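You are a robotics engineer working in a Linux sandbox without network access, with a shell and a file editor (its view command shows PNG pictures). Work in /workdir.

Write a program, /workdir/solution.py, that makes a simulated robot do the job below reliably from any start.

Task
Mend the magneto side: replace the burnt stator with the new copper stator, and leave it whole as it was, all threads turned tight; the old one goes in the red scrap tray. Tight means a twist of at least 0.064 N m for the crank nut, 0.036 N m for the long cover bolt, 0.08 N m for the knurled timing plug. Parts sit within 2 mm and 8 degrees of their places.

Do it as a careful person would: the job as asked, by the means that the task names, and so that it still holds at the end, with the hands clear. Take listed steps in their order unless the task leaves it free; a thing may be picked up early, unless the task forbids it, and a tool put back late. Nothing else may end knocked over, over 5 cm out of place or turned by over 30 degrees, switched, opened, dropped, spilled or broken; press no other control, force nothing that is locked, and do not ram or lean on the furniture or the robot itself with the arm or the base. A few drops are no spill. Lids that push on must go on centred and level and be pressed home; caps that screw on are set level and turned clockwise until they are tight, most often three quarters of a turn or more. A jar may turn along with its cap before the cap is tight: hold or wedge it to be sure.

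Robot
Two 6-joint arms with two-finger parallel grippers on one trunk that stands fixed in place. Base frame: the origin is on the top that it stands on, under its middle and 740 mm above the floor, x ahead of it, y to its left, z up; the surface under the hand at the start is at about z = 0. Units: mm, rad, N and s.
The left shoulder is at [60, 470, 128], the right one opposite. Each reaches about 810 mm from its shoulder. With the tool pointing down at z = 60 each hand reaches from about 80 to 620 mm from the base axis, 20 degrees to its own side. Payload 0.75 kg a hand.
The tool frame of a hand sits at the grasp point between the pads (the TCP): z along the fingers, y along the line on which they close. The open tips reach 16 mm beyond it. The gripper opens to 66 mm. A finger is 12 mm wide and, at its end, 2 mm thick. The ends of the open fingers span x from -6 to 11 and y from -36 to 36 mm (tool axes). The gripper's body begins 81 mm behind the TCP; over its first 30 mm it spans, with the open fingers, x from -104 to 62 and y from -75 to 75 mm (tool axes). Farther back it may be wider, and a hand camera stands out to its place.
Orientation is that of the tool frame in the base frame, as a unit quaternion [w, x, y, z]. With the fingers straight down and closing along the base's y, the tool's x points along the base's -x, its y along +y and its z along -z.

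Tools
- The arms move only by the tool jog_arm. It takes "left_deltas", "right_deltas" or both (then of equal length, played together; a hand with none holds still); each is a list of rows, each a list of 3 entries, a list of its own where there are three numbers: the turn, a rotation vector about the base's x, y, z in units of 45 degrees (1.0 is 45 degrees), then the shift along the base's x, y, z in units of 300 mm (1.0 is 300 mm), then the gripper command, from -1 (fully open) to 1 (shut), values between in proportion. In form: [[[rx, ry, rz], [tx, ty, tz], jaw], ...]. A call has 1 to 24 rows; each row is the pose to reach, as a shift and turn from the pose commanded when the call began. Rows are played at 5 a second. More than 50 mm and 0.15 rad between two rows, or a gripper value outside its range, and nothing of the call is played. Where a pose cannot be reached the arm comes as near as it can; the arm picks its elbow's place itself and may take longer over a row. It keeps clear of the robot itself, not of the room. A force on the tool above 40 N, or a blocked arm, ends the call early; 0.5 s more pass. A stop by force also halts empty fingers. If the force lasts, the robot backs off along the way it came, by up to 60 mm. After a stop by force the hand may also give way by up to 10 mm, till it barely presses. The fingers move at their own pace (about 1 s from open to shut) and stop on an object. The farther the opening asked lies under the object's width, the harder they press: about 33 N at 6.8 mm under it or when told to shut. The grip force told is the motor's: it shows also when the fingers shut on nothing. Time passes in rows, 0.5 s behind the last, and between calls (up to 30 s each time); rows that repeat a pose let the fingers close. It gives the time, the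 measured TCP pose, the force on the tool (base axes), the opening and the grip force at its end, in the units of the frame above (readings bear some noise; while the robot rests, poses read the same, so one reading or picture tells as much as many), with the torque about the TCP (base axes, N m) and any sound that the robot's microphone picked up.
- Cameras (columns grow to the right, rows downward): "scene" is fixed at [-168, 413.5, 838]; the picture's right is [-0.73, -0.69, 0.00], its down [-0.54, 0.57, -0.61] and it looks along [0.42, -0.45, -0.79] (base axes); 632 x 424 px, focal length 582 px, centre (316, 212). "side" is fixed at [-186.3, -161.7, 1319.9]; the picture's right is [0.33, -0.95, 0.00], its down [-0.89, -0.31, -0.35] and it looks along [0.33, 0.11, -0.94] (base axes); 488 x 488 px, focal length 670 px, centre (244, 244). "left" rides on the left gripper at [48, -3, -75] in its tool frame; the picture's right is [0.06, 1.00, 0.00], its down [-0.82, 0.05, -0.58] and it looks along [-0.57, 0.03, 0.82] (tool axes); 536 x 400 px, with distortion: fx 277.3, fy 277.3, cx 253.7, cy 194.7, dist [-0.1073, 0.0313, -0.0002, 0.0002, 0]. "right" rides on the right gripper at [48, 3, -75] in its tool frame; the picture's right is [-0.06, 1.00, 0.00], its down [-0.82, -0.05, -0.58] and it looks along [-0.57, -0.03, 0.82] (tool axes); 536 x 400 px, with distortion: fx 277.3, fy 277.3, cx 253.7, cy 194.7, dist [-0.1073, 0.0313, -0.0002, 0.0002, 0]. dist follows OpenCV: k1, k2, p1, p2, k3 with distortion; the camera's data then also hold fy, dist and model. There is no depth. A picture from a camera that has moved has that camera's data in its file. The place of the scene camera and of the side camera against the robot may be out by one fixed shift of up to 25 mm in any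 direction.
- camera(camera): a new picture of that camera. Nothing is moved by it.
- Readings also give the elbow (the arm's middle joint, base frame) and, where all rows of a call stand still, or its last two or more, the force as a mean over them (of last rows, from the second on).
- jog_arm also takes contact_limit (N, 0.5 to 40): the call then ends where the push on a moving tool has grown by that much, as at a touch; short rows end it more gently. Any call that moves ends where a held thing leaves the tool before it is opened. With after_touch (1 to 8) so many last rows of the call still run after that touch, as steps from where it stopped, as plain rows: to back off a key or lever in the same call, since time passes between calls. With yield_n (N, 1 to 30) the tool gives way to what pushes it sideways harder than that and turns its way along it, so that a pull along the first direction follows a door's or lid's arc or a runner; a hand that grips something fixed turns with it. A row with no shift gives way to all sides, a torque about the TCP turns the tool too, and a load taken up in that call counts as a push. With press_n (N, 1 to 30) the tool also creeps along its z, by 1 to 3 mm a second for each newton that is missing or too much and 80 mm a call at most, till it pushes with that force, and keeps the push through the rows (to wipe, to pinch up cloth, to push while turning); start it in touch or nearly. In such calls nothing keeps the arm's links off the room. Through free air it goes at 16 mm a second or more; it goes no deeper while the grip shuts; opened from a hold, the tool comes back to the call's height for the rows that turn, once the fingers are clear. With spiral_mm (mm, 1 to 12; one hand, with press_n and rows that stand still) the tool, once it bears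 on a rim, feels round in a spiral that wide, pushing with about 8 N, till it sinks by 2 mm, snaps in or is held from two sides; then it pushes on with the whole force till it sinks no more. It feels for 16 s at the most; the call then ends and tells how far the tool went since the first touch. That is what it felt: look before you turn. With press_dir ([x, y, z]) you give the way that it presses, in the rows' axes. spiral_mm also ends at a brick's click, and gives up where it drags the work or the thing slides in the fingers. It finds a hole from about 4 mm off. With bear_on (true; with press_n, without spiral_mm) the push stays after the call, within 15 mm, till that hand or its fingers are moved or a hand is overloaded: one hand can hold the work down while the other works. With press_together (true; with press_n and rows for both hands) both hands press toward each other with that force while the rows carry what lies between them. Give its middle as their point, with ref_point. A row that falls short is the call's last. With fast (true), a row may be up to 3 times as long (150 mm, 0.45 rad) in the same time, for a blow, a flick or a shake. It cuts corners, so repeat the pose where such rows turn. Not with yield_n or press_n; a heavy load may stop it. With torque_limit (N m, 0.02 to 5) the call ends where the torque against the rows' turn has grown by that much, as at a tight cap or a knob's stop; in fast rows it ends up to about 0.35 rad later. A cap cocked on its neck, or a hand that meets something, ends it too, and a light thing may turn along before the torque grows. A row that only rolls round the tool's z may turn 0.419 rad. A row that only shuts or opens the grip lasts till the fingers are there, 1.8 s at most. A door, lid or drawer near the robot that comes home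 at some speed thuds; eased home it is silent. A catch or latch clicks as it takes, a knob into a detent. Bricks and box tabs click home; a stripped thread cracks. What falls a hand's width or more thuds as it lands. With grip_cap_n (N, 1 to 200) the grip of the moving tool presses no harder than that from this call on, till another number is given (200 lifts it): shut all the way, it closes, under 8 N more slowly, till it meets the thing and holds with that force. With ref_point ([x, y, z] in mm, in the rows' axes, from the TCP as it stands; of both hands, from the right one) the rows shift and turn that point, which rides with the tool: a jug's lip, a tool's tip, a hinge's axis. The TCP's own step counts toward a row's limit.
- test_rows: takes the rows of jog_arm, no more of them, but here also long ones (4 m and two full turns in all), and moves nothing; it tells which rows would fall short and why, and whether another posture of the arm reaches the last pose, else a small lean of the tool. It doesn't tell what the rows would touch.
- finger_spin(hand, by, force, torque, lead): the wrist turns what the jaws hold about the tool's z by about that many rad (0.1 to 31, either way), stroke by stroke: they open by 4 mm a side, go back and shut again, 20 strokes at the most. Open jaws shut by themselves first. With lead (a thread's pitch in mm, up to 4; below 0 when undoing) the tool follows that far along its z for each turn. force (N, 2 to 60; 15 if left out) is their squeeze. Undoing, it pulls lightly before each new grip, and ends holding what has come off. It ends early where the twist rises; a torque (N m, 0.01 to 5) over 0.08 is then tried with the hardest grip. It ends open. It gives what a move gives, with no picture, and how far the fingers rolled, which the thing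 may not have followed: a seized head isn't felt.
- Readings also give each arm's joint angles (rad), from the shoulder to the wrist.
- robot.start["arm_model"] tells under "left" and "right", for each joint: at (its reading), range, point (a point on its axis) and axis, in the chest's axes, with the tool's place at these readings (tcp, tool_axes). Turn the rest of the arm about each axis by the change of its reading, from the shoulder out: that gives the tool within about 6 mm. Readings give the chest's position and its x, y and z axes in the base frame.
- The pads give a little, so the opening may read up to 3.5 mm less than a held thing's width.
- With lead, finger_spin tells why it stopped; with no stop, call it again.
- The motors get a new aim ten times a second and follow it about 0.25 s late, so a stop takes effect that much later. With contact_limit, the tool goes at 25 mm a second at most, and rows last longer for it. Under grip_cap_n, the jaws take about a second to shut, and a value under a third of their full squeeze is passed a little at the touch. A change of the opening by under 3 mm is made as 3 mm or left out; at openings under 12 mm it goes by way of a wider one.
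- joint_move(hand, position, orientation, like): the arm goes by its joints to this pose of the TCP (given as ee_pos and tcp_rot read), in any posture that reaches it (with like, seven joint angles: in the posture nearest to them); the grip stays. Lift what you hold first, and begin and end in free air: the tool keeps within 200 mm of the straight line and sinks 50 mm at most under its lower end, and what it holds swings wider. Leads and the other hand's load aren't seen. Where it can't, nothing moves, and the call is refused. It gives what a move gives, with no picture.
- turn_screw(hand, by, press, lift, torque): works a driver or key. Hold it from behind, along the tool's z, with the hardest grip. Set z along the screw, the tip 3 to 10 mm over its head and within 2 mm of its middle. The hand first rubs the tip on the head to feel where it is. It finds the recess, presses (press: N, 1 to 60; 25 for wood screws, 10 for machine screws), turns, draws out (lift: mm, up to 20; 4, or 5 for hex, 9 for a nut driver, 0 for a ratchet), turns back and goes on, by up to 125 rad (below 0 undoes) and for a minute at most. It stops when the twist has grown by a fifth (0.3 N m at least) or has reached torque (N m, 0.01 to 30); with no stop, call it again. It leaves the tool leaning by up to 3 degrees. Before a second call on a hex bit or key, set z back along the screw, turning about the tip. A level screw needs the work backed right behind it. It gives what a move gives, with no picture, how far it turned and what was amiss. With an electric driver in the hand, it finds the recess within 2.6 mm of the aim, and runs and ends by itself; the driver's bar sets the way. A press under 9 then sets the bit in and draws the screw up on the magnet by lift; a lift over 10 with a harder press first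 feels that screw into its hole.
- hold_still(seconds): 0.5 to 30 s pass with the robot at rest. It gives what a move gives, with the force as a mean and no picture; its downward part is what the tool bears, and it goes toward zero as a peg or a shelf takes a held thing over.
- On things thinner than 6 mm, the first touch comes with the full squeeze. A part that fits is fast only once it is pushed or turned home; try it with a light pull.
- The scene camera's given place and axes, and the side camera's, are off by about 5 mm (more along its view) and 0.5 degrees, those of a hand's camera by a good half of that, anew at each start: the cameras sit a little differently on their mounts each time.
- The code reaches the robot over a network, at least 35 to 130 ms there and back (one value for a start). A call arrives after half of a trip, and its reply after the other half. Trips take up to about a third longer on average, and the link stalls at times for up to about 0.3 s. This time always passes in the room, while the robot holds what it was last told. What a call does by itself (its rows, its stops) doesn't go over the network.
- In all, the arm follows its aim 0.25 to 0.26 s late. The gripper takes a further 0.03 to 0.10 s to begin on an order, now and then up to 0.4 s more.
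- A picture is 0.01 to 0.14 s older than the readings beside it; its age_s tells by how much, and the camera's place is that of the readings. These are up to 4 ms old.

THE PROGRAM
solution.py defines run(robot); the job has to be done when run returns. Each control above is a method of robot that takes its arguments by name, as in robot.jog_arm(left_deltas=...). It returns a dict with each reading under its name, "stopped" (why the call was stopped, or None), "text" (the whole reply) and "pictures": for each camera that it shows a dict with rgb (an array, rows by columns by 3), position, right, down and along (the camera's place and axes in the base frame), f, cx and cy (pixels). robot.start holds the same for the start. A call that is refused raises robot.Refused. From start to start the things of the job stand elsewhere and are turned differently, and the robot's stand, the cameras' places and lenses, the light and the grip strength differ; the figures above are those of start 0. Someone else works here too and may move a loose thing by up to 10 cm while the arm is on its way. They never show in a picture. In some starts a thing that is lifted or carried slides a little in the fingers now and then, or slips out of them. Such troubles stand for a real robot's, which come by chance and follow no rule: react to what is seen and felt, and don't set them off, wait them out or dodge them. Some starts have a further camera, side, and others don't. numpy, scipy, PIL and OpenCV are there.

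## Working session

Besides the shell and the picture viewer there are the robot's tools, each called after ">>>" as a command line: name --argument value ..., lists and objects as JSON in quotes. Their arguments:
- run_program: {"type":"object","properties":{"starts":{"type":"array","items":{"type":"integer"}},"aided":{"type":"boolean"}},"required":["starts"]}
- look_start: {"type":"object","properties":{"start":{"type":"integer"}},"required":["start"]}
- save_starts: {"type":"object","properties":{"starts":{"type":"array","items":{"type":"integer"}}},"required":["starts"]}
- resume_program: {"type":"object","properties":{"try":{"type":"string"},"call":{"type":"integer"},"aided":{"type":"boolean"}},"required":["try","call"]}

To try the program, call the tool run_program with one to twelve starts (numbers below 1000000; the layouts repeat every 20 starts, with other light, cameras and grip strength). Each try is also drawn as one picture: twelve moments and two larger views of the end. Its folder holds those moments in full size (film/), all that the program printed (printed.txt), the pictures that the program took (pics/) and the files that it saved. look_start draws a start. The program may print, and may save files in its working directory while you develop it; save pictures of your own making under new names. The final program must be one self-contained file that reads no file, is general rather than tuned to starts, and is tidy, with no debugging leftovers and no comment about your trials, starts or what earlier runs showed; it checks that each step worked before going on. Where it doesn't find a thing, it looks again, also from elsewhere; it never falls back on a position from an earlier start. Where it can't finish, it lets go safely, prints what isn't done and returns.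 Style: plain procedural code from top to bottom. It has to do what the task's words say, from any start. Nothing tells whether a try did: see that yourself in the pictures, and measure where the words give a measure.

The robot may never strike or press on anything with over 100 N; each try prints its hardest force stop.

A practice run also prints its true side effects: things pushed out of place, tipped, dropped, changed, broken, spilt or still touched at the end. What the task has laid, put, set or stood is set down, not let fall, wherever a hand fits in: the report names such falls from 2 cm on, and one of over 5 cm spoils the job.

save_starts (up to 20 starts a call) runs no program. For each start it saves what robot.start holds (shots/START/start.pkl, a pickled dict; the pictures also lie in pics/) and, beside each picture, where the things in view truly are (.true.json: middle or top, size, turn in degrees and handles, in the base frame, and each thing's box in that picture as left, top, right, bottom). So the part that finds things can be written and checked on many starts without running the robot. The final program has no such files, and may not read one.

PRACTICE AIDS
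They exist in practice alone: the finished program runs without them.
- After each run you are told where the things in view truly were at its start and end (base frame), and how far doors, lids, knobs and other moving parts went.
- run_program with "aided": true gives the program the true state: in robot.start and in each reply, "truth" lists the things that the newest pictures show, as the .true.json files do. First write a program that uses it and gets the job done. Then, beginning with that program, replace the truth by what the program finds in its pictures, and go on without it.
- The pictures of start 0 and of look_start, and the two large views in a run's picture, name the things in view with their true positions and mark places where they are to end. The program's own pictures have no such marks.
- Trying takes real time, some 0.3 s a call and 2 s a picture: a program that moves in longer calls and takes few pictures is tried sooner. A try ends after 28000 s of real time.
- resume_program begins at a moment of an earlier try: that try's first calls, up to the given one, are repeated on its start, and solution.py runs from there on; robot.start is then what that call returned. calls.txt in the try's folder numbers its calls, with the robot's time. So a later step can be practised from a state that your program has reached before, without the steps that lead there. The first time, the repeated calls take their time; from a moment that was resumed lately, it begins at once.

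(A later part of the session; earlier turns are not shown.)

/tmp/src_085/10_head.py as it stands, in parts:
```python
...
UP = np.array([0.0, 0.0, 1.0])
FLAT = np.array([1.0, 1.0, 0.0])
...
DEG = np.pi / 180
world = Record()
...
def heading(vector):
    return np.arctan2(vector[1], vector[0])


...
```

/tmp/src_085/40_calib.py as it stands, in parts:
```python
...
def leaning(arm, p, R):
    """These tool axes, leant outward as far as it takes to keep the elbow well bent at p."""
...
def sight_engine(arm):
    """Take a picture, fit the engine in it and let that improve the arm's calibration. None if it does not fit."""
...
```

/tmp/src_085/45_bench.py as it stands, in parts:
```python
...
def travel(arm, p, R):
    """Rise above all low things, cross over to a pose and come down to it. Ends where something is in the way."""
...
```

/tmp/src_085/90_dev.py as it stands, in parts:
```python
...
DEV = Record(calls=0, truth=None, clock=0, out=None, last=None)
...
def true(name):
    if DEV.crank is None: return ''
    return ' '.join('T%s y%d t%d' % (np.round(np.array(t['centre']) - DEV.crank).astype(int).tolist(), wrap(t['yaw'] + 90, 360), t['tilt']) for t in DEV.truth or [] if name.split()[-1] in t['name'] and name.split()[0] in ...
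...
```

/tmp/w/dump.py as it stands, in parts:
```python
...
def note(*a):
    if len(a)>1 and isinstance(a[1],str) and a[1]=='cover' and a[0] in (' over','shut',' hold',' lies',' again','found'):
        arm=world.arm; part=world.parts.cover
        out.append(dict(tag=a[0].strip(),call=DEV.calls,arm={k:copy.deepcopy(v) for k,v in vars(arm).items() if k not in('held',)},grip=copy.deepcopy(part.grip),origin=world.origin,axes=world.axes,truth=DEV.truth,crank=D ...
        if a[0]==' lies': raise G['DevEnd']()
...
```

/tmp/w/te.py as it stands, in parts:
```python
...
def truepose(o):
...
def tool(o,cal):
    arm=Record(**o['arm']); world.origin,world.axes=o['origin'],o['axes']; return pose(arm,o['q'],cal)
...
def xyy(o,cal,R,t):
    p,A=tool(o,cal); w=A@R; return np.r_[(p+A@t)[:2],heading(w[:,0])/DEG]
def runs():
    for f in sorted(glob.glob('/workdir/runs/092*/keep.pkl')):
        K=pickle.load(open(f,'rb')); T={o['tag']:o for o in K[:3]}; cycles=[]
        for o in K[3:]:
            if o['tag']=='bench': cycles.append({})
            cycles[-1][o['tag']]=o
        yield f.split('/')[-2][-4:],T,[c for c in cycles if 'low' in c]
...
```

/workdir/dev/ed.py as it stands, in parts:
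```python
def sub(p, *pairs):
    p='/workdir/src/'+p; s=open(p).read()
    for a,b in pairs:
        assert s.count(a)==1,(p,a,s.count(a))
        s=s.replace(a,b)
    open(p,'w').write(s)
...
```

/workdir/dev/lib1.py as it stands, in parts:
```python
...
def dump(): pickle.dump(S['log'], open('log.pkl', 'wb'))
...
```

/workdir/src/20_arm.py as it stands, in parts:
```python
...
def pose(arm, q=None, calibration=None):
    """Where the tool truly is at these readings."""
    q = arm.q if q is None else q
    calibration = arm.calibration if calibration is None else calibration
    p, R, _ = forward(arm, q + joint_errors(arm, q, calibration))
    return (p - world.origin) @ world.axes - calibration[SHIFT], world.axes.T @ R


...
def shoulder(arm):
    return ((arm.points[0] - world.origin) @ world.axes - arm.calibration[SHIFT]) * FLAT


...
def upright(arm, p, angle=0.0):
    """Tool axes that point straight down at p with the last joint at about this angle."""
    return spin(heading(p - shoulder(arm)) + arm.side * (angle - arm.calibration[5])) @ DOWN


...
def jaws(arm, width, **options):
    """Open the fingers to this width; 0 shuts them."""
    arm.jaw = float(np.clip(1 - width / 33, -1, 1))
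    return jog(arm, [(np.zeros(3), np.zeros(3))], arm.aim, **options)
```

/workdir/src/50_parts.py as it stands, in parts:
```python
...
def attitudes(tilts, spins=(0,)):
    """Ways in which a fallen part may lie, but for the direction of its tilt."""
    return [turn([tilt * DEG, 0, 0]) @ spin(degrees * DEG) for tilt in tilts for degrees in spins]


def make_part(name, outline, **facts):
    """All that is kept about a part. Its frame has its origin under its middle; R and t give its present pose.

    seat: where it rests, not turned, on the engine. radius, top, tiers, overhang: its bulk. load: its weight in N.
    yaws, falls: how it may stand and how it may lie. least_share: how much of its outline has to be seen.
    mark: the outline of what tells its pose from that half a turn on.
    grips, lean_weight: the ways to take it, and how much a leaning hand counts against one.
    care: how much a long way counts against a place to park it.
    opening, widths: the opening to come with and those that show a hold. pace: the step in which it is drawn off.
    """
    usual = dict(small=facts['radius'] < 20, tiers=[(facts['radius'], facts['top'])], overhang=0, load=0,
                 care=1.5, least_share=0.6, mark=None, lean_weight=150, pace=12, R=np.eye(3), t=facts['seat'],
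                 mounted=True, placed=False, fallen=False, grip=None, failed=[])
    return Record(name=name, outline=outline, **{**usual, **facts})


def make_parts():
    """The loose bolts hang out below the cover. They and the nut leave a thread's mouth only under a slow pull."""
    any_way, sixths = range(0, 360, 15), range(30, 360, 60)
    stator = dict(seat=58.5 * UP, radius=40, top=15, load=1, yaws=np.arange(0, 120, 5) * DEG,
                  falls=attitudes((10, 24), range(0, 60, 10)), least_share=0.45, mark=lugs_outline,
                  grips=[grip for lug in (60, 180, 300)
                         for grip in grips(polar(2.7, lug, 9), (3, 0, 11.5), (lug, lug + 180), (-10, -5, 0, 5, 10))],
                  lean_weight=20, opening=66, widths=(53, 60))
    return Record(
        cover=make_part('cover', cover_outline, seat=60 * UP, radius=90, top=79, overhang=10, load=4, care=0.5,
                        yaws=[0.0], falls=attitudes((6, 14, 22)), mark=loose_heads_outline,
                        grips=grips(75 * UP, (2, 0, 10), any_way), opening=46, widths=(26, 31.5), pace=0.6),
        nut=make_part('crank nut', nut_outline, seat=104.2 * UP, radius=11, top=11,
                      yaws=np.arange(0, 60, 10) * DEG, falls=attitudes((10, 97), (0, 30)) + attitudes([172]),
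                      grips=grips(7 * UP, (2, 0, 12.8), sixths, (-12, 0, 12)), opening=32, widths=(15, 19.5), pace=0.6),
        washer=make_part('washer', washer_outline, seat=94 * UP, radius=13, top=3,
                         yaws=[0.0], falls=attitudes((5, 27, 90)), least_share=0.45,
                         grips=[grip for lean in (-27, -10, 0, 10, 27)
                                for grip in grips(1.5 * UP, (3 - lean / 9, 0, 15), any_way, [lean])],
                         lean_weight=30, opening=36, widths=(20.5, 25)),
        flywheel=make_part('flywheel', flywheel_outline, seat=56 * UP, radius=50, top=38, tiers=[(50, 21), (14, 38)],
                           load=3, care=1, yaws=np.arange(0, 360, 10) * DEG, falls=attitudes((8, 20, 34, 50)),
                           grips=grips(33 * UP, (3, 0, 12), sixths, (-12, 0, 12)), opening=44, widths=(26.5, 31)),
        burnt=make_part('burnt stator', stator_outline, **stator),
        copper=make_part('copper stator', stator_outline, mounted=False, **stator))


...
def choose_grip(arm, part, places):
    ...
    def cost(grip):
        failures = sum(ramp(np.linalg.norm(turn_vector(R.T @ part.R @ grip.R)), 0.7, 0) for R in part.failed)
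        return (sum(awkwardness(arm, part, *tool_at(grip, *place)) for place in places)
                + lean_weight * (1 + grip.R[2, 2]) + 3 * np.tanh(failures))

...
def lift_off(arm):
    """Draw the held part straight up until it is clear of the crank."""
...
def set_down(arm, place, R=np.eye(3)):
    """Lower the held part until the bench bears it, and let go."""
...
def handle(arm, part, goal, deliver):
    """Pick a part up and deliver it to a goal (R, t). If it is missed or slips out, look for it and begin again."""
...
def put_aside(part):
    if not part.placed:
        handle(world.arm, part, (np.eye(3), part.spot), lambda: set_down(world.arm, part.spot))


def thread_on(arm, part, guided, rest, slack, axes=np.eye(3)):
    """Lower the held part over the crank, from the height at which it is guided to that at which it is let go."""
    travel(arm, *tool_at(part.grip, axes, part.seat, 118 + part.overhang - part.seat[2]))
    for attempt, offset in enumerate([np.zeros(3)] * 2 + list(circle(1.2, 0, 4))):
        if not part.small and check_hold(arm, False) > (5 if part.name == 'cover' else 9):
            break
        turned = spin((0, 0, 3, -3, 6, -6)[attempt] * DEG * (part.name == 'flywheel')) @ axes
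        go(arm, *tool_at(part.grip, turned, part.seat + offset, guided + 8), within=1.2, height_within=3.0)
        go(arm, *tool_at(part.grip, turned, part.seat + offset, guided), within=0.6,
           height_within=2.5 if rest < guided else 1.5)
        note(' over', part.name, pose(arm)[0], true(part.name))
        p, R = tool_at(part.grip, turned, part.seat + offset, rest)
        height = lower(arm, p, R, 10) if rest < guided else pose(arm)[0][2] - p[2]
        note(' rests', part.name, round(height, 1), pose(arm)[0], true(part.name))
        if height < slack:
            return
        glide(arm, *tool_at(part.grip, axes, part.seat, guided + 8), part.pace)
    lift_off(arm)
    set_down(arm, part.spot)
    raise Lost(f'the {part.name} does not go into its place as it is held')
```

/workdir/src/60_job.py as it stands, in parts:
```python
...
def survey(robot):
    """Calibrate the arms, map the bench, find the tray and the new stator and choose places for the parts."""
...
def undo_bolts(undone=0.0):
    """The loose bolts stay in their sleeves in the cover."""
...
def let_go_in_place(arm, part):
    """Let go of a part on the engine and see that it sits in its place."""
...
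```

```bash
cd /workdir; cat /tmp/w/te.py; cat src/40_calib.py
```

```text
import glob,pickle,numpy as np,cv2,sys
from types import SimpleNamespace as Record
src=''.join(open(f).read() for f in sorted(glob.glob('/workdir/src/[1-6]*.py')))
exec(src); note=lambda *a:None
np.set_printoptions(precision=2,suppress=True,linewidth=220)
world.parts=make_parts(); cover=world.parts.cover
B=[b[:2] for b in BOLTS]
def truepose(o):
    a={}
    for t in o['truth']:
        if 'centre' not in t: continue
        c=np.array(t['centre'][:2])-o['crank'][:2]
        if 'bolt' in t['name']:
            i=int(np.argmin([np.linalg.norm(c-b) for b in B])); a[i]=c-B[i]
        if 'plug' in t['name']: a[3]=c
    ref=B+[np.zeros(2)]
    A=np.vstack([[[1,0,-ref[i][1]],[0,1,ref[i][0]]] for i in a]); x=np.linalg.lstsq(A,np.concatenate(list(a.values())),rcond=None)[0]; x[2]*=57.3
    return x,len(a)
def shot_of(o):
    s=Record(**o['shot']); s.channels=s.channels.astype(np.float32); s.clear=s.clear.astype(np.float32); return s
def tool(o,cal):
    arm=Record(**o['arm']); world.origin,world.axes=o['origin'],o['axes']; return pose(arm,o['q'],cal)
def est(o,axes,middle,supported):
    tilt=1e-3 if supported else 0.04
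    f=fit_part(shot_of(o),cover,axes,middle,[2,1.5,0.2 if supported else 1.5,tilt/4,tilt,1e-3],(8,6,4,3,2,2)); return f.R,f.t
def xyy(o,cal,R,t):
    p,A=tool(o,cal); w=A@R; return np.r_[(p+A@t)[:2],heading(w[:,0])/DEG]
def runs():
    for f in sorted(glob.glob('/workdir/runs/092*/keep.pkl')):
        K=pickle.load(open(f,'rb')); T={o['tag']:o for o in K[:3]}; cycles=[]
        for o in K[3:]:
            if o['tag']=='bench': cycles.append({})
            cycles[-1][o['tag']]=o
        yield f.split('/')[-2][-4:],T,[c for c in cycles if 'low' in c]
if __name__=='__main__':
  E={}
  for name,T,cycles in runs():
    for c in cycles:
        lo=c['low']; cal=lo['arm']['calibration']; tr,n=truepose(lo)
        if n<3: continue
        bias={}
        for tag,o in T.items():
            p,A=tool(o,cal); R,t=est(o,A.T,(cover.seat-p)@A,True); bias[tag]=xyy(o,cal,R,t); bias[tag+'u']=xyy(o,cal,*est(o,R,t,False))
        g=c['lifted']['grip']; R0,t0=g.R.T,-g.p@g.R
        e={'bench':xyy(lo,cal,R0,t0),'now':xyy(lo,cal,lo['grip'].R.T,-lo['grip'].p@lo['grip'].R)}
        for tag in ('high','mid','low'):
            e[tag+'S']=xyy(lo,cal,*est(c[tag],R0,t0,True)); e[tag+'U']=xyy(lo,cal,*est(c[tag],R0,t0,False))
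        for k,v in e.items():
            E.setdefault(k,[]).append(tr-v)
            for b,w in bias.items(): E.setdefault(k+'-'+b,[]).append(tr-v+w)
        print(name,'true',tr,'now err',tr-e['now'],'t36',bias['t36'],'t0',bias['t0'],'midS err',tr-e['midS'])
  for k,v in E.items():
    v=np.array(v)
    if '-' not in k or k.split('-')[0] in('now','midS','midU','bench'): print(k.ljust(12),'mean',v.mean(0),'rms',np.sqrt((v**2).mean(0)))
# ---------------------------------------------------------------- finding the engine and calibrating the arms

FREE_SIGHT = np.array([-np.sin(15 * DEG), 0, np.cos(15 * DEG)])
# Views of the engine: the point looked at, the distance, the roll and the outward lean in degrees.
CALIBRATION_VIEWS = [((0, -40, 60), 330, 0, 10), ((0, -20, 60), 300, -0.6, 30), ((5, -30, 60), 280, -1.3, 0),
                     ((5, -30, 60), 280, 1.3, 0), ((10, -50, 60), 230, 0.6, 0), ((0, -10, 60), 240, 2.6, 0),
                     ((0, -10, 60), 240, -2.6, 0)]


def overlook(arm, degrees, radius=240, angle=0.0):
    """Swing to a high place on the arm's own side, at this bearing from straight ahead toward the middle."""
    p = shoulder(arm) + polar(radius, -arm.side * degrees, 320) @ world.axes
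    swing(arm, readings_for(arm, p, upright(arm, p, angle)))


def leaning(arm, p, R):
    """These tool axes, leant outward as far as it takes to keep the elbow well bent at p."""
    across = np.cross(UP, p - shoulder(arm)) / reach(arm, p)
    for degrees in range(0, 60, 2):
        leant = turn(-across * degrees * DEG) @ R
        if stretch(arm, p, leant) < 570:
            break
    return leant


def view_pose(arm, target, distance, angle, lean=0):
    """A tool pose whose camera sees the target in the part of its picture that is free of the fingers."""
    across = np.cross(UP, target - shoulder(arm)) / reach(arm, target)
    for degrees in range(lean, 60, 2):
        R = turn(-across * degrees * DEG) @ upright(arm, target, angle)
        p = target - R @ (distance * FREE_SIGHT + arm.lens_t)
        if np.allclose(leaning(arm, p, R), R):
            break
    return p, R


def engine_in(shot, near, radius, yaws):
    """The closed engine in a picture whose own place and lean are known only roughly."""
    edges = [(rows, material, 12 * weight) for rows, material, weight in edge_patches(closed_engine_outline)]
    fits = []
    for about_x, about_y in product((0, -4, 4), (0, -4, 4)):
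        R = turn([about_x * DEG, about_y * DEG, 0])
        righted = Record(**{**vars(shot), 'R': R.T @ shot.R, 't': shot.t @ R})
        for guess in search(righted, ENGINE_PATCHES + edges, near, radius, 3, yaws * DEG, 2):
            scale = shot.focal[0] / np.linalg.norm(shot.t - guess.t)
            spread, ranges = [15, 15, 15] + [0.01 if scale < 0.85 else 0.06] * 2 + [0.06], (8, 6, 4, 3, 2, 2)
            fits.append(fit(shot, closed_engine_outline, R @ guess.R, R @ guess.t, spread, ranges))
            if fits[-1].share > 0.85:
                return fits[-1]
    return max(fits, key=lambda found: found.count)


def find_engine(start):
    """Set the frame of all places on the engine, from the first picture that shows it."""
    def pictures():
        yield from (fixed_shot(picture, name) for name, picture in start['pictures'].items() if 'dist' not in picture)
        for arm in world.arms:
            overlook(arm, 0)
        yield fixed_shot(call('camera', camera='scene')['pictures']['scene'], 'scene')
        for arm in world.arms:
            for degrees in (40, 70):
                overlook(arm, degrees, 400)
                yield shoot(arm, True)
            overlook(arm, 0)

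    for shot in pictures():
        found = engine_in(shot, np.array([250.0, 0, 0]), 250, np.arange(0, 360, 3))
        if found.share > 0.75 and found.count > 100:
            world.origin, world.axes = found.t * FLAT, spin(heading(found.R[:, 0]))
            return
    raise Stuck('the engine was not found')


def sight_engine(arm):
    """Take a picture, fit the engine in it and let that improve the arm's calibration. None if it does not fit."""
    shot = shoot(arm, len(arm.views) < 6)
    guess, spread, least_share = Record(R=np.eye(3), t=np.zeros(3)), [5] * 3 + [0.03] * 3, 0.55
    if len(arm.views) < 4:
        guess, least_share = engine_in(shot, np.zeros(3), 90, np.arange(-12, 13, 2)), 0.72
    found = fit(shot, world.outline, guess.R, guess.t, spread, (5, 3, 2, 2))
    note('sight', arm.name, len(arm.views), found.count, round(found.share, 2), found.t, turn_vector(found.R) / DEG)
    if found.count < 45 or found.share < least_share:
        return None
    doubt = np.linalg.inv(found.information + np.diag(1 / np.array(spread) ** 2)) * 2
    whitener = np.linalg.inv(np.linalg.cholesky(doubt + np.diag([0.25 ** 2] * 3 + [0.0012 ** 2] * 3)))
    arm.views.append((arm.q, shot.R.T @ found.R, (found.t - shot.t) @ shot.R, whitener))
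    recalibrate(arm)
    return shot


def recalibrate(arm):
    """Find the calibration with which all views, and above all the newest, put the engine at the origin."""
    def misses(calibration):
        rows = []
        for q, R_seen, t_seen, whitener in arm.views:
            R, t = lens_pose(arm, q, calibration)
            rows.append(whitener @ np.r_[R @ t_seen + t, turn_vector(R @ R_seen)])
        return np.array(rows)

    for round_ in range(4):
        miss = misses(arm.calibration)
        J = np.array([(misses(arm.calibration + 1e-4 * step) - miss).ravel() / 1e-4 for step in np.diag(arm.spread)]).T
        weight = np.repeat(1 / (1 + (miss ** 2).sum(1) / 25 * (round_ > 0)), 6)
        weight[-6:] *= max(1, len(miss) / 3)
        strayed = (arm.calibration - arm.expected) / arm.spread
        step = np.linalg.solve(J.T @ (J * weight[:, None]) + np.eye(18), J.T @ (weight * miss.ravel()) + strayed)
        arm.calibration = arm.calibration - step * arm.spread


def measure_fingers(arm, shots):
    """Views of the engine do not tell how far the fingertips lie before the camera; their own edges do."""
    shifts = []
    for shot in shots:
        shot = Record(**{**vars(shot), 'clear': np.ones_like(shot.clear)})
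        shot.R, shot.t = turn(arm.calibration[LENS_TURN]) @ arm.lens_R, arm.lens_t + arm.calibration[LENS_SHIFT]
        fits = [fit(shot, finger_outline(shot.width), np.eye(3), z * UP, [0.5, 0.5, 4] + [1e-4] * 3, (5, 3, 2))
                for z in (-5, 0, 5)]
        best = max(fits, key=lambda found: found.count)
        if best.share > 0.6:
            shifts.append(best.t)
    note('fingers', arm.name, len(shifts), np.median(shifts, 0), np.std(shifts, 0))
    if not shifts:
        raise Stuck(f'the {arm.name} camera does not show its fingers')
    arm.expected[8], arm.spread[8] = arm.calibration[8] - np.median(shifts, 0)[2], 0.05
    recalibrate(arm)


def calibrate(arm):
    """Look at the engine from several sides until the arm's errors are known. Gives the pictures."""
    shots = []
    for attempt in range(2):
        for target, distance, angle, lean in CALIBRATION_VIEWS:
            p, R = view_pose(arm, np.array(target) + attempt * 20 * UP, distance, angle, lean)
            if clears_pole(p, R):
                swing(arm, readings_for(arm, p, R))
                shots.append(sight_engine(arm))
        shots = [shot for shot in shots if shot]
        if len(shots) >= 6:
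            measure_fingers(arm, shots)
            return shots
    raise Stuck(f'the {arm.name} camera does not get a clear view of the engine')


def begin(robot):
    world.robot, world.outline, world.snapped = robot, closed_engine_outline, False
    world.origin, world.axes, world.gains, world.tints = np.zeros(3), np.eye(3), {}, {}
    world.arms = [make_arm(robot.start, name) for name in ('left', 'right')]
    take_readings(robot.start)
    for arm in world.arms:
        swing(arm, arm.q)
```

```bash
cd /workdir; cat > /tmp/w/te2.py <<'E'
exec(open('/tmp/w/te.py').read().split("if __name__")[0])
rows=[]
for name,T,cycles in runs():
    es=[]
    for c in cycles:
        lo=c['low']; cal=lo['arm']['calibration']; tr,n=truepose(lo)
        if n<3: continue
        e=tr-xyy(lo,cal,lo['grip'].R.T,-lo['grip'].p@lo['grip'].R)
        es.append(e)
    if not es: continue
    e=np.mean(es,0)
    p,A=tool(lo,cal); arm=Record(**lo['arm']); s=shoulder(arm); r=(p-s)*FLAT; r/=np.linalg.norm(r); tn=np.cross(UP,r)*arm.side
    v=np.r_[e[:2],0]
    rows.append([v@A[:,0],v@A[:,1],v@r,v@tn,e[0],e[1],e[2]])
    print(name,arm.name,len(es),'engine heading %.0f'%(heading(world.axes[:,0])/DEG),'toolx %.0f'%(heading(A[:,0])/DEG),'radial %.0f'%(heading(r)/DEG),np.array(rows[-1]))
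rows=np.array(rows); print('toolx tooly radial tang ex ey yaw'); print(rows.mean(0),rows.std(0))
E
python /tmp/w/te2.py
```

```text
t512 right 3 engine heading 0 toolx -150 radial 66 [ 0.34  0.21 -0.15 -0.37 -0.4   0.02 -0.21]
t521 left 3 engine heading 0 toolx 135 radial -64 [ 0.11 -0.33 -0.   -0.35 -0.31 -0.15  0.57]
t524 left 3 engine heading -0 toolx 135 radial -72 [ 0.24 -0.36 -0.05 -0.43 -0.42 -0.09  0.05]
t526 right 3 engine heading 0 toolx -150 radial 67 [ 0.55  0.21 -0.31 -0.5  -0.58 -0.09 -0.41]
t530 right 3 engine heading -0 toolx -165 radial 66 [ 0.19  0.16 -0.   -0.25 -0.23  0.1  -0.43]
t534 left 3 engine heading -0 toolx 150 radial -66 [ 0.31 -0.5   0.04 -0.59 -0.52 -0.28 -0.11]
t539 left 3 engine heading -1 toolx 135 radial -73 [ 0.46 -0.05 -0.39 -0.26 -0.36  0.29  0.36]
t545 left 3 engine heading -0 toolx 150 radial -66 [ 0.21 -0.41  0.07 -0.46 -0.39 -0.25  0.17]
t553 left 1 engine heading 0 toolx 135 radial -73 [ 0.42 -0.08 -0.33 -0.26 -0.35  0.24  0.49]
t565 left 3 engine heading 0 toolx 135 radial -66 [ 0.63 -0.25 -0.5  -0.47 -0.63  0.27 -0.09]
t571 right 3 engine heading 0 toolx 165 radial 74 [ 0.25 -0.08 -0.09 -0.25 -0.26 -0.01  0.16]
toolx tooly radial tang ex ey yaw
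[ 0.34 -0.13 -0.15 -0.38 -0.4   0.    0.05] [0.15 0.24 0.19 0.11 0.12 0.19 0.32]
```

```bash
cd /workdir; cat > /tmp/w/cov2.py <<'E'
import glob,pickle,re,sys,numpy as np,os
np.set_printoptions(precision=2,suppress=True,linewidth=200)
def load(f):
    out=[]
    with open(f,'rb') as h:
        while True:
            try: r=pickle.load(h)
            except Exception: return out
            out.append(({k:v for k,v in r[2].items() if k!='pictures'} if isinstance(r[2],dict) else {},r[1]))
B=[np.array([80*np.cos(np.radians(a)),80*np.sin(np.radians(a))]) for a in (92,212,332)]
rows=[]
for d in sorted(sum((glob.glob(p) for p in sys.argv[1:]),[])):
    try: log=open(d+'/log.txt').read()
    except: continue
    m=list(re.finditer(r'\[(\d+) \d+\]  over cover .*T\[',log))
    if not m or not os.path.exists(d+'/rec.pkl'): continue
    L=load(d+'/rec.pkl'); T=[l[0].get('truth') for l in L]; crank=[np.array(t['centre'][:2]) for t in T[0] if 'plug' in t['name']]
    if not crank: continue
    crank=crank[0]; n=int(m[0].group(1)); a={}
    for t in [t for t in T[n] or [] if 'centre' in t]:
        c=np.array(t['centre'][:2])-crank
        if 'bolt' in t['name']:
            i=int(np.argmin([np.linalg.norm(c-b) for b in B])); a[i]=c-B[i]
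        if 'plug' in t['name']: a[3]=c
    if len(a)<3: continue
    ref=B+[np.zeros(2)]
    A=np.vstack([[[1,0,-ref[i][1]],[0,1,ref[i][0]]] for i in a]); x=np.linalg.lstsq(A,np.concatenate(list(a.values())),rcond=None)[0]; x[2]*=57.3
    hand='left' if 'left_deltas' in L[n][1] else 'right'
    w,qx,qy,qz=L[n][0][hand+'_tcp_rot']; h=np.degrees(np.arctan2(2*(qx*qy+w*qz),1-2*(qy*qy+qz*qz)))%360
    rows.append((hand=='left',h,*x)); print(d[5:],hand,round(h),x)
pickle.dump(np.array(rows),open('/tmp/w/cov2.pkl','wb'))
E
ls runs | cut -c1-3 | uniq | tr '\n' ' '; python /tmp/w/cov2.py 'runs/0[6-9]*' | sort -k2,2 -k3,3n | head -120
```

```text
002 003 004 005 006 007 008 009 010 011 012 013 014 015 016 017 018 019 020 021 022 023 024 025 026 027 028 029 030 031 032 033 034 035 036 037 038 039 040 041 042 043 044 045 046 047 048 049 050 056 057 058 059 060 061 062 063 064 065 066 067 068 069 070 071 072 073 074 075 076 077 078 079 080 081 082 083 084 085 086 087 088 089 090 091 092 075_start515 left 117 [-0.75 -0.    0.31]
075_start514 left 134 [ 0.25 -0.    0.44]
076_start533 left 134 [-0.25 -0.75  0.55]
076_start534 left 134 [-0.25 -0.    0.55]
080_start553 left 134 [0.   0.75 0.88]
084_start573 left 134 [-0.5   1.    0.44]
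075_start513 left 135 [0.   0.25 0.89]
084_start565 left 135 [-1.5  -0.   -0.34]
067_start2000 left 136 [-0.5  -0.    0.44]
075_start520 left 136 [0.   0.25 0.11]
075_start521 left 136 [-0.5  -0.    0.44]
076_start525 left 136 [-0.5  -0.5   0.23]
076_start528 left 136 [-0.25 -0.    0.55]
084_start2045 left 136 [-0.5  -0.    0.02]
084_start560 left 136 [-0.5   1.    0.44]
084_start561 left 136 [-0.75  0.25 -0.34]
084_start568 left 136 [-0.25  0.25 -0.  ]
067_start2004 left 137 [-0.5  -0.25  0.45]
075_start519 left 137 [ 0.   -0.   -0.45]
076_start524 left 137 [-1.25  0.5   0.76]
080_start2039 left 137 [-0.25  1.    0.55]
080_start539 left 137 [-0.5  -0.    0.79]
080_start544 left 137 [-0.25 -0.5  -0.  ]
081_start559 left 137 [-0.25  0.75  0.57]
075_start522 left 138 [-0.25  0.25 -0.  ]
080_start554 left 148 [-0.5  -0.5  -0.13]
075_start516 left 151 [-0.5  -0.    0.44]
080_start549 left 151 [-0.5  -0.25 -0.12]
080_start545 left 152 [-1.   -0.75  0.31]
084_start562 left 153 [-0.5   0.5   0.23]
075_start518 right 149 [ 0.5  -0.75  0.55]
075_start511 right 161 [-0.5   0.25 -0.13]
076_start531 right 161 [-0.25 -0.    0.2 ]
084_start571 right 161 [0.   0.25 0.76]
076_start530 right 198 [-0.33  0.67 -0.79]
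076_start523 right 209 [ 0.   -0.75 -0.45]
084_start563 right 209 [ 0.25  0.25 -0.13]
084_start567 right 209 [-0.75  0.5   0.1 ]
067_start2007 right 210 [-0.5   0.5  -0.14]
076_start527 right 210 [-0.5  -0.   -0.13]
076_start532 right 210 [-0.25 -0.5  -0.01]
075_start512 right 211 [-0.75 -0.25  0.1 ]
074_start506 right 213 [-0.76 -0.46  0.13]
076_start526 right 213 [-1.33 -0.67 -0.  ]
075_start517 right 225 [-0.25 -0.   -0.58]
```

```bash
cd /workdir; ls shots | head -3; python - <<'E'
import json,glob,collections
c=collections.Counter()
for d in sorted(glob.glob('shots/*'))[:60]:
    fs=glob.glob(d+'/**/*scene*.true.json',recursive=True)
    if not fs: continue
    T=json.load(open(fs[0])); T=T if isinstance(T,list) else T.get('things',T)
    P=[t for t in T if 'plug' in t['name']]
    if not P: continue
    p=P[0].get('centre')
    c[(tuple(p),tuple(sorted((round(t['centre'][0]-p[0],2),round(t['centre'][1]-p[1],2)) for t in T if 'bolt' in t['name'] and 'centre' in t)))]+=1
for k,v in c.most_common(20): print(v,k)
print(P[0])
E
grep -n "^BOLTS\|^DOWELS" src/*.py
```

```text
0
1
10
11 ((245.0, 60.0, 130.0), ((-68.0, -42.0), (-3.0, 80.0), (71.0, -38.0)))
8 ((245.0, 60.0, 130.0), ((-68.0, -42.0), (-3.0, 80.0), (71.0, -37.0)))
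8 ((245.0, -40.0, 130.0), ((-68.0, -42.0), (-3.0, 80.0), (71.0, -38.0)))
8 ((195.0, 10.0, 130.0), ((-68.0, -42.0), (-3.0, 80.0), (71.0, -37.0)))
7 ((195.0, 10.0, 130.0), ((-68.0, -42.0), (-3.0, 80.0), (71.0, -38.0)))
6 ((195.0, 60.0, 130.0), ((-68.0, -42.0), (-3.0, 80.0), (71.0, -38.0)))
5 ((245.0, -40.0, 130.0), ((-68.0, -42.0), (-3.0, 80.0), (71.0, -37.0)))
3 ((195.0, -40.0, 130.0), ((-68.0, -42.0), (-3.0, 80.0), (71.0, -38.0)))
2 ((195.0, 60.0, 130.0), ((-68.0, -42.0), (-3.0, 80.0), (71.0, -37.0)))
2 ((195.0, -40.0, 130.0), ((-68.0, -42.0), (-3.0, 80.0), (71.0, -37.0)))
{'name': 'knurled timing plug', 'centre': [245.0, -40.0, 130.0], 'size': [30.0, 30.0, 18.0], 'yaw': -90.0, 'tilt': 0, 'foot_top_z': [121.0, 139.0], 'box': [279, 198, 298, 214]}
src/30_vision.py:264:DOWELS = [(-70.21, 40.44), (64.0, 49.68)]
src/30_vision.py:267:BOLTS = [polar(80, degrees) for degrees in (92, 212, 332)]
```

```bash
cd /workdir; cat dev/ed.py; ls dev | head -50; cat > /tmp/w/e1.py <<'E'
exec(open('/workdir/dev/ed.py').read())
sub('50_parts.py',
("""    grips, lean_weight: the ways to take it, and how much a leaning hand counts against one.
""","""    grips, lean_weight, skew_weight: the ways to take it, and how much a hand that leans or stands askew counts.
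"""),
("""care=1.5, least_share=0.6, mark=None, lean_weight=150, pace=12, R=np.eye(3), t=facts['seat'],
                 mounted=True, placed=False, fallen=False, grip=None, failed=[])""",
"""care=1.5, least_share=0.6, mark=None, lean_weight=150, skew_weight=0, pace=12, R=np.eye(3),
                 t=facts['seat'], mounted=True, placed=False, fallen=False, grip=None, failed=[])"""),
("""yaws=[0.0], falls=attitudes((6, 14, 22)), mark=loose_heads_outline,
""","""yaws=[0.0], falls=attitudes((6, 14, 22)), mark=loose_heads_outline, skew_weight=4,
"""),
("""+ lean_weight * (1 + grip.R[2, 2]) + 3 * np.tanh(failures))""",
"""+ lean_weight * (1 + grip.R[2, 2]) + part.skew_weight * grip.R[1, 0] ** 2 + 3 * np.tanh(failures))"""),
("""guided), within=0.6,
           height_within=2.5 if rest < guided else 1.5)""",
"""guided),
           **(dict(within=0.6, height_within=2.5) if rest < guided else dict(within=0.4, height_within=1.5)))"""))
E
python /tmp/w/e1.py
cat > dev/cycle_hook.py <<'E'
def run(robot):
    world.parts = parts = make_parts(); cover = parts.cover; I = np.eye(3)
    try:
        survey(robot); arm = world.arm
        undo_bolts(); put_aside(cover); world.outline = open_engine_outline
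        jaws(arm, 66); travel(arm, 160 * UP, leaning(arm, 160 * UP, upright(arm, 160 * UP))); sight_engine(arm)
        for k in range(4):
            def deliver():
                n = DEV.calls; thread_on(arm, cover, 12.5, 12.5, 3)
                p, R = pose(arm); axes = R @ cover.grip.R.T
                note('BELIEF', (p - axes @ cover.grip.p)[:2], heading(axes[:, 0]) / DEG, 'calls', DEV.calls - n, arm.name, heading(R[:, 0]) / DEG)
                if k < 3: lift_off(arm); set_down(arm, cover.spot)
                else: jaws(arm, 46); let_go_in_place(arm, cover)
            handle(arm, cover, (I, cover.seat), deliver)
    except (Stuck, Lost, robot.Refused) as trouble:
        note('STUCK', trouble)
E
cat src/60_job.py dev/cycle_hook.py > /tmp/w/job_cycle.py; ./build.sh /tmp/w/job_cycle.py
```

```text
def sub(p, *pairs):
    p='/workdir/src/'+p; s=open(p).read()
    for a,b in pairs:
        assert s.count(a)==1,(p,a,s.count(a))
        s=s.replace(a,b)
    open(p,'w').write(s)
def between(p,a,b,new):
    p='/workdir/src/'+p; s=open(p).read(); i=s.index(a); j=s.index(b,i) if b else len(s); open(p,'w').write(s[:i]+new+s[j:])
a16.py
base0.py
cal0.pkl
cal0.py
drop_hook.py
drop_hook2.py
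ed.py
exp.sh
exp_cover.py
exp_drop.py
exp_h.py
fin.py
fitcase.py
fitcase2.py
fitfinger.py
job_cal.py
job_cov.py
job_cover.py
job_drop.py
job_drop2.py
job_teach.py
lib1.py
models.py
mont.py
off.py
plot.py
rd.py
reg1.pkl
reg2.pkl
sfm.py
sh.py
switch.py
teach_hook.py
trace.py
vis0.py
```

>>> run_program --starts '[592,593,594,595,596,597,598,599,600,601]' --aided true

```text
start 592: the program ran to its end; ended at 757 s after 474 calls; force stops 0; side effects: none; picture: runs/093_start592/film.png
truly, at the start (base frame, mm): small sprocket middle [270.0, -172.0, 69.0], turned -90.0 degrees; domed magneto cover middle [244.0, -31.0, 94.0], turned -90.0 degrees; neutral switch middle [200.0, -165.0, 64.0], turned -90.0 degrees; copper stator middle [77.0, -273.0, 8.0], turned -135.0 degrees; sprocket collar middle [270.0, -172.0, 81.0], turned -90.0 degrees; long cover bolt middle [316.0, -78.0, 88.0], turned -90.0 degrees; long cover bolt middle [242.0, 40.0, 88.0], turned -90.0 degrees; long cover bolt middle [177.0, -82.0, 88.0], turned -90.0 degrees; knurled timing plug middle [245.0, -40.0, 130.0], turned -90.0 degrees; mag scrap top [218.0, 167.0, 4.0], turned -70.0 degrees; red scrap tray middle [218.0, 167.0, 11.0], turned -70.0 degrees; leaflet middle [543.0, -57.0, 133.0], turned -95.0 degrees
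truly, at the end (base frame, mm): small sprocket middle [270.0, -172.0, 69.0], turned -90.0 degrees; domed magneto cover middle [244.0, -31.0, 94.0], turned -90.0 degrees; neutral switch middle [200.0, -165.0, 64.0], turned -90.0 degrees; copper stator middle [77.0, -273.0, 8.0], turned -135.0 degrees; sprocket collar middle [270.0, -172.0, 81.0], turned -90.0 degrees; long cover bolt middle [316.0, -78.0, 94.0], turned 93.0 degrees; long cover bolt middle [242.0, 40.0, 94.0], turned 90.0 degrees; long cover bolt middle [177.0, -82.0, 94.0], turned 119.0 degrees; knurled timing plug middle [245.0, -40.0, 130.0], turned -90.0 degrees; mag scrap top [218.0, 167.0, 4.0], turned -70.0 degrees; red scrap tray middle [218.0, 167.0, 11.0], turned -70.0 degrees; leaflet middle [543.0, -57.0, 133.0], turned -95.0 degrees

start 593: the program ran to its end; ended at 851 s after 530 calls; force stops 0; side effects: none; picture: runs/093_start593/film.png
truly, at the start (base frame, mm): small sprocket middle [220.0, -122.0, 69.0], turned -90.0 degrees; domed magneto cover middle [194.0, 19.0, 94.0], turned -90.0 degrees; neutral switch middle [150.0, -115.0, 64.0], turned -90.0 degrees; copper stator middle [138.0, -290.0, 8.0], turned -44.0 degrees; sprocket collar middle [220.0, -122.0, 81.0], turned -90.0 degrees; long cover bolt middle [266.0, -28.0, 88.0], turned -90.0 degrees; long cover bolt middle [192.0, 90.0, 88.0], turned -90.0 degrees; long cover bolt middle [127.0, -32.0, 88.0], turned -90.0 degrees; knurled timing plug middle [195.0, 10.0, 130.0], turned -90.0 degrees; mag scrap top [283.0, 243.0, 4.0], turned -87.0 degrees; leaflet middle [444.0, -108.0, 133.0], turned -77.0 degrees; red scrap tray middle [283.0, 243.0, 11.0], turned -87.0 degrees
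truly, at the end (base frame, mm): small sprocket middle [220.0, -122.0, 69.0], turned -90.0 degrees; domed magneto cover middle [194.0, 19.0, 94.0], turned -90.0 degrees; neutral switch middle [150.0, -115.0, 64.0], turned -90.0 degrees; copper stator middle [138.0, -290.0, 8.0], turned -44.0 degrees; sprocket collar middle [220.0, -122.0, 81.0], turned -90.0 degrees; long cover bolt middle [266.0, -28.0, 94.0], turned 102.0 degrees; long cover bolt middle [192.0, 90.0, 94.0], turned 123.0 degrees; long cover bolt middle [127.0, -32.0, 94.0], turned 64.0 degrees; knurled timing plug middle [195.0, 10.0, 130.0], turned -90.0 degrees; mag scrap top [283.0, 243.0, 4.0], turned -87.0 degrees; leaflet middle [444.0, -108.0, 133.0], turned -77.0 degrees; red scrap tray middle [283.0, 243.0, 11.0], turned -87.0 degrees

start 594: the program ran to its end; ended at 721 s after 447 calls; force stops 0; side effects: none; picture: runs/093_start594/film.png
truly, at the start (base frame, mm): small sprocket middle [270.0, -72.0, 69.0], turned -90.0 degrees; domed magneto cover middle [244.0, 69.0, 94.0], turned -90.0 degrees; neutral switch middle [200.0, -65.0, 64.0], turned -90.0 degrees; copper stator middle [122.0, -194.0, 8.0], turned -21.0 degrees; sprocket collar middle [270.0, -72.0, 81.0], turned -90.0 degrees; long cover bolt middle [316.0, 22.0, 88.0], turned -90.0 degrees; long cover bolt middle [242.0, 140.0, 88.0], turned -90.0 degrees; long cover bolt middle [177.0, 18.0, 88.0], turned -90.0 degrees; knurled timing plug middle [245.0, 60.0, 130.0], turned -90.0 degrees; mag scrap top [189.0, 297.0, 4.0], turned -72.0 degrees; leaflet middle [494.0, 50.0, 133.0], turned -94.0 degrees; red scrap tray middle [189.0, 297.0, 11.0], turned -72.0 degrees
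truly, at the end (base frame, mm): small sprocket middle [270.0, -72.0, 69.0], turned -90.0 degrees; domed magneto cover middle [244.0, 69.0, 94.0], turned -90.0 degrees; neutral switch middle [200.0, -65.0, 64.0], turned -90.0 degrees; copper stator middle [122.0, -194.0, 8.0], turned -21.0 degrees; sprocket collar middle [270.0, -72.0, 81.0], turned -90.0 degrees; long cover bolt middle [316.0, 22.0, 94.0], turned 86.0 degrees; long cover bolt middle [242.0, 140.0, 94.0], turned 87.0 degrees; long cover bolt middle [177.0, 18.0, 93.0], turned -15.0 degrees; knurled timing plug middle [245.0, 60.0, 130.0], turned -90.0 degrees; mag scrap top [189.0, 297.0, 4.0], turned -72.0 degrees; leaflet middle [494.0, 50.0, 133.0], turned -94.0 degrees; red scrap tray middle [189.0, 297.0, 11.0], turned -72.0 degrees

start 595: the program ran to its end; ended at 791 s after 498 calls; force stops 0; side effects: none; picture: runs/093_start595/film.png
truly, at the start (base frame, mm): small sprocket middle [220.0, -72.0, 69.0], turned -90.0 degrees; domed magneto cover middle [194.0, 69.0, 94.0], turned -90.0 degrees; neutral switch middle [150.0, -65.0, 64.0], turned -90.0 degrees; copper stator middle [99.0, -218.0, 8.0], turned 17.0 degrees; sprocket collar middle [220.0, -72.0, 81.0], turned -90.0 degrees; long cover bolt middle [266.0, 23.0, 88.0], turned -90.0 degrees; long cover bolt middle [192.0, 140.0, 88.0], turned -90.0 degrees; long cover bolt middle [127.0, 18.0, 88.0], turned -90.0 degrees; knurled timing plug middle [195.0, 60.0, 130.0], turned -90.0 degrees; mag scrap top [223.0, 324.0, 4.0], turned -96.0 degrees; leaflet middle [402.0, 12.0, 133.0], turned -86.0 degrees; red scrap tray middle [223.0, 324.0, 11.0], turned -96.0 degrees
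truly, at the end (base frame, mm): small sprocket middle [220.0, -72.0, 69.0], turned -90.0 degrees; domed magneto cover middle [193.0, 69.0, 94.0], turned -90.0 degrees; neutral switch middle [150.0, -65.0, 64.0], turned -90.0 degrees; copper stator middle [99.0, -218.0, 8.0], turned 17.0 degrees; sprocket collar middle [220.0, -72.0, 81.0], turned -90.0 degrees; long cover bolt middle [266.0, 23.0, 94.0], turned 104.0 degrees; long cover bolt middle [192.0, 140.0, 94.0], turned 91.0 degrees; long cover bolt middle [127.0, 18.0, 94.0], turned 78.0 degrees; knurled timing plug middle [194.0, 60.0, 130.0], turned -90.0 degrees; mag scrap top [223.0, 324.0, 4.0], turned -96.0 degrees; leaflet middle [402.0, 12.0, 133.0], turned -86.0 degrees; red scrap tray middle [223.0, 324.0, 11.0], turned -96.0 degrees

start 596: the program ran to its end; ended at 719 s after 465 calls; force stops 0; side effects: none; picture: runs/093_start596/film.png
truly, at the start (base frame, mm): small sprocket middle [270.0, -72.0, 69.0], turned -90.0 degrees; domed magneto cover middle [244.0, 69.0, 94.0], turned -90.0 degrees; neutral switch middle [200.0, -65.0, 64.0], turned -90.0 degrees; copper stator middle [61.0, -233.0, 8.0], turned 158.0 degrees; sprocket collar middle [270.0, -72.0, 81.0], turned -90.0 degrees; long cover bolt middle [316.0, 22.0, 88.0], turned -90.0 degrees; long cover bolt middle [242.0, 140.0, 88.0], turned -90.0 degrees; long cover bolt middle [177.0, 18.0, 88.0], turned -90.0 degrees; knurled timing plug middle [245.0, 60.0, 130.0], turned -90.0 degrees; mag scrap top [210.0, 274.0, 4.0], turned -95.0 degrees; leaflet middle [513.0, -98.0, 133.0], turned -88.0 degrees; red scrap tray middle [210.0, 274.0, 11.0], turned -95.0 degrees
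truly, at the end (base frame, mm): small sprocket middle [270.0, -72.0, 69.0], turned -90.0 degrees; domed magneto cover middle [243.0, 69.0, 94.0], turned -90.0 degrees; neutral switch middle [200.0, -65.0, 64.0], turned -90.0 degrees; copper stator middle [61.0, -233.0, 8.0], turned 158.0 degrees; sprocket collar middle [270.0, -72.0, 81.0], turned -90.0 degrees; long cover bolt middle [316.0, 22.0, 94.0], turned 91.0 degrees; long cover bolt middle [242.0, 140.0, 94.0], turned 90.0 degrees; long cover bolt middle [177.0, 18.0, 94.0], turned 77.0 degrees; knurled timing plug middle [244.0, 60.0, 130.0], turned -90.0 degrees; mag scrap top [210.0, 274.0, 4.0], turned -95.0 degrees; red scrap tray middle [210.0, 274.0, 11.0], turned -95.0 degrees; leaflet middle [513.0, -98.0, 133.0], turned -88.0 degrees

start 597: the program ran to its end; ended at 702 s after 433 calls; force stops 0; side effects: none; picture: runs/093_start597/film.png
truly, at the start (base frame, mm): small sprocket middle [220.0, -172.0, 69.0], turned -90.0 degrees; domed magneto cover middle [194.0, -31.0, 94.0], turned -90.0 degrees; neutral switch middle [150.0, -165.0, 64.0], turned -90.0 degrees; copper stator middle [97.0, -286.0, 8.0], turned 107.0 degrees; sprocket collar middle [220.0, -172.0, 81.0], turned -90.0 degrees; long cover bolt middle [266.0, -77.0, 88.0], turned -90.0 degrees; long cover bolt middle [192.0, 40.0, 88.0], turned -90.0 degrees; long cover bolt middle [127.0, -82.0, 88.0], turned -90.0 degrees; knurled timing plug middle [195.0, -40.0, 130.0], turned -90.0 degrees; mag scrap top [205.0, 167.0, 4.0], turned -91.0 degrees; leaflet middle [442.0, -168.0, 133.0], turned -81.0 degrees; red scrap tray middle [205.0, 167.0, 11.0], turned -91.0 degrees
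truly, at the end (base frame, mm): small sprocket middle [220.0, -172.0, 69.0], turned -90.0 degrees; domed magneto cover middle [194.0, -31.0, 94.0], turned -90.0 degrees; neutral switch middle [150.0, -165.0, 64.0], turned -90.0 degrees; copper stator middle [97.0, -286.0, 8.0], turned 107.0 degrees; sprocket collar middle [220.0, -172.0, 81.0], turned -90.0 degrees; long cover bolt middle [266.0, -77.0, 94.0], turned 96.0 degrees; long cover bolt middle [192.0, 40.0, 94.0], turned 86.0 degrees; long cover bolt middle [127.0, -82.0, 94.0], turned 112.0 degrees; knurled timing plug middle [195.0, -40.0, 130.0], turned -90.0 degrees; mag scrap top [205.0, 167.0, 4.0], turned -91.0 degrees; red scrap tray middle [205.0, 167.0, 11.0], turned -91.0 degrees; leaflet middle [442.0, -168.0, 133.0], turned -81.0 degrees

start 598: the program ran to its end; ended at 813 s after 531 calls; force stops 0; side effects: none; picture: runs/093_start598/film.png
truly, at the start (base frame, mm): small sprocket middle [220.0, -122.0, 69.0], turned -90.0 degrees; domed magneto cover middle [194.0, 19.0, 94.0], turned -90.0 degrees; neutral switch middle [150.0, -115.0, 64.0], turned -90.0 degrees; copper stator middle [83.0, -246.0, 8.0], turned -126.0 degrees; sprocket collar middle [220.0, -122.0, 81.0], turned -90.0 degrees; long cover bolt middle [266.0, -27.0, 88.0], turned -90.0 degrees; long cover bolt middle [192.0, 90.0, 88.0], turned -90.0 degrees; long cover bolt middle [127.0, -32.0, 88.0], turned -90.0 degrees; knurled timing plug middle [195.0, 10.0, 130.0], turned -90.0 degrees; mag scrap top [161.0, 241.0, 4.0], turned -109.0 degrees; leaflet middle [483.0, 63.0, 133.0], turned -98.0 degrees; red scrap tray middle [161.0, 241.0, 11.0], turned -109.0 degrees
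truly, at the end (base frame, mm): small sprocket middle [220.0, -122.0, 69.0], turned -90.0 degrees; domed magneto cover middle [194.0, 19.0, 94.0], turned -90.0 degrees; neutral switch middle [150.0, -115.0, 64.0], turned -90.0 degrees; copper stator middle [83.0, -246.0, 8.0], turned -126.0 degrees; sprocket collar middle [220.0, -122.0, 81.0], turned -90.0 degrees; long cover bolt middle [266.0, -27.0, 94.0], turned 99.0 degrees; long cover bolt middle [192.0, 90.0, 94.0], turned 92.0 degrees; long cover bolt middle [127.0, -32.0, 94.0], turned -60.0 degrees; knurled timing plug middle [195.0, 10.0, 130.0], turned -90.0 degrees; mag scrap top [161.0, 241.0, 4.0], turned -109.0 degrees; red scrap tray middle [161.0, 241.0, 11.0], turned -109.0 degrees; leaflet middle [483.0, 63.0, 133.0], turned -98.0 degrees

start 599: the program ran to its end; ended at 830 s after 508 calls; force stops 0; side effects: none; picture: runs/093_start599/film.png
truly, at the start (base frame, mm): small sprocket middle [220.0, -122.0, 69.0], turned -90.0 degrees; domed magneto cover middle [194.0, 19.0, 94.0], turned -90.0 degrees; neutral switch middle [150.0, -115.0, 64.0], turned -90.0 degrees; copper stator middle [91.0, -296.0, 8.0], turned 107.0 degrees; sprocket collar middle [220.0, -122.0, 81.0], turned -90.0 degrees; long cover bolt middle [266.0, -28.0, 88.0], turned -90.0 degrees; long cover bolt middle [192.0, 90.0, 88.0], turned -90.0 degrees; long cover bolt middle [127.0, -32.0, 88.0], turned -90.0 degrees; knurled timing plug middle [195.0, 10.0, 130.0], turned -90.0 degrees; mag scrap top [169.0, 278.0, 4.0], turned -76.0 degrees; leaflet middle [479.0, -59.0, 133.0], turned -95.0 degrees; red scrap tray middle [169.0, 278.0, 11.0], turned -76.0 degrees
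truly, at the end (base frame, mm): small sprocket middle [220.0, -122.0, 69.0], turned -90.0 degrees; domed magneto cover middle [194.0, 19.0, 94.0], turned -90.0 degrees; neutral switch middle [150.0, -115.0, 64.0], turned -90.0 degrees; copper stator middle [91.0, -296.0, 8.0], turned 107.0 degrees; sprocket collar middle [220.0, -122.0, 81.0], turned -90.0 degrees; long cover bolt middle [266.0, -28.0, 94.0], turned 100.0 degrees; long cover bolt middle [192.0, 90.0, 94.0], turned 71.0 degrees; long cover bolt middle [127.0, -32.0, 94.0], turned -53.0 degrees; knurled timing plug middle [195.0, 10.0, 130.0], turned -90.0 degrees; mag scrap top [169.0, 278.0, 4.0], turned -76.0 degrees; leaflet middle [479.0, -59.0, 133.0], turned -95.0 degrees; red scrap tray middle [169.0, 278.0, 11.0], turned -76.0 degrees

start 600: the program ran to its end; ended at 756 s after 487 calls; force stops 0; side effects: none; picture: runs/093_start600/film.png
truly, at the start (base frame, mm): small sprocket middle [270.0, -72.0, 69.0], turned -90.0 degrees; domed magneto cover middle [244.0, 69.0, 94.0], turned -90.0 degrees; neutral switch middle [200.0, -65.0, 64.0], turned -90.0 degrees; copper stator middle [178.0, -263.0, 8.0], turned -18.0 degrees; sprocket collar middle [270.0, -72.0, 81.0], turned -90.0 degrees; long cover bolt middle [316.0, 22.0, 88.0], turned -90.0 degrees; long cover bolt middle [242.0, 140.0, 88.0], turned -90.0 degrees; long cover bolt middle [177.0, 18.0, 88.0], turned -90.0 degrees; knurled timing plug middle [245.0, 60.0, 130.0], turned -90.0 degrees; mag scrap top [314.0, 249.0, 4.0], turned -108.0 degrees; red scrap tray middle [314.0, 249.0, 11.0], turned -108.0 degrees; leaflet middle [530.0, -85.0, 133.0], turned -80.0 degrees
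truly, at the end (base frame, mm): small sprocket middle [270.0, -72.0, 69.0], turned -90.0 degrees; domed magneto cover middle [244.0, 69.0, 94.0], turned -90.0 degrees; neutral switch middle [200.0, -65.0, 64.0], turned -90.0 degrees; copper stator middle [178.0, -263.0, 8.0], turned -18.0 degrees; sprocket collar middle [270.0, -72.0, 81.0], turned -90.0 degrees; long cover bolt middle [316.0, 22.0, 94.0], turned 91.0 degrees; long cover bolt middle [242.0, 140.0, 94.0], turned 100.0 degrees; long cover bolt middle [177.0, 18.0, 94.0], turned 30.0 degrees; knurled timing plug middle [245.0, 60.0, 130.0], turned -90.0 degrees; mag scrap top [314.0, 249.0, 4.0], turned -108.0 degrees; red scrap tray middle [314.0, 249.0, 11.0], turned -108.0 degrees; leaflet middle [530.0, -85.0, 133.0], turned -80.0 degrees

start 601: the program ran to its end; ended at 734 s after 464 calls; force stops 0; side effects: none; picture: runs/093_start601/film.png
truly, at the start (base frame, mm): small sprocket middle [270.0, -72.0, 69.0], turned -90.0 degrees; domed magneto cover middle [244.0, 69.0, 94.0], turned -90.0 degrees; neutral switch middle [200.0, -65.0, 64.0], turned -90.0 degrees; copper stator middle [101.0, -218.0, 8.0], turned -178.0 degrees; sprocket collar middle [270.0, -72.0, 81.0], turned -90.0 degrees; long cover bolt middle [316.0, 23.0, 88.0], turned -90.0 degrees; long cover bolt middle [242.0, 140.0, 88.0], turned -90.0 degrees; long cover bolt middle [177.0, 18.0, 88.0], turned -90.0 degrees; knurled timing plug middle [245.0, 60.0, 130.0], turned -90.0 degrees; mag scrap top [315.0, 306.0, 4.0], turned -82.0 degrees; leaflet middle [475.0, -77.0, 133.0], turned -83.0 degrees; red scrap tray middle [315.0, 306.0, 11.0], turned -82.0 degrees
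truly, at the end (base frame, mm): small sprocket middle [270.0, -72.0, 69.0], turned -90.0 degrees; domed magneto cover middle [244.0, 69.0, 94.0], turned -90.0 degrees; neutral switch middle [200.0, -65.0, 64.0], turned -90.0 degrees; copper stator middle [101.0, -218.0, 8.0], turned -178.0 degrees; sprocket collar middle [270.0, -72.0, 81.0], turned -90.0 degrees; long cover bolt middle [316.0, 23.0, 94.0], turned 96.0 degrees; long cover bolt middle [242.0, 140.0, 94.0], turned 90.0 degrees; long cover bolt middle [177.0, 18.0, 94.0], turned 81.0 degrees; knurled timing plug middle [245.0, 61.0, 130.0], turned -90.0 degrees; mag scrap top [315.0, 306.0, 4.0], turned -82.0 degrees; leaflet middle [475.0, -77.0, 133.0], turned -83.0 degrees; red scrap tray middle [315.0, 306.0, 11.0], turned -82.0 degrees
```

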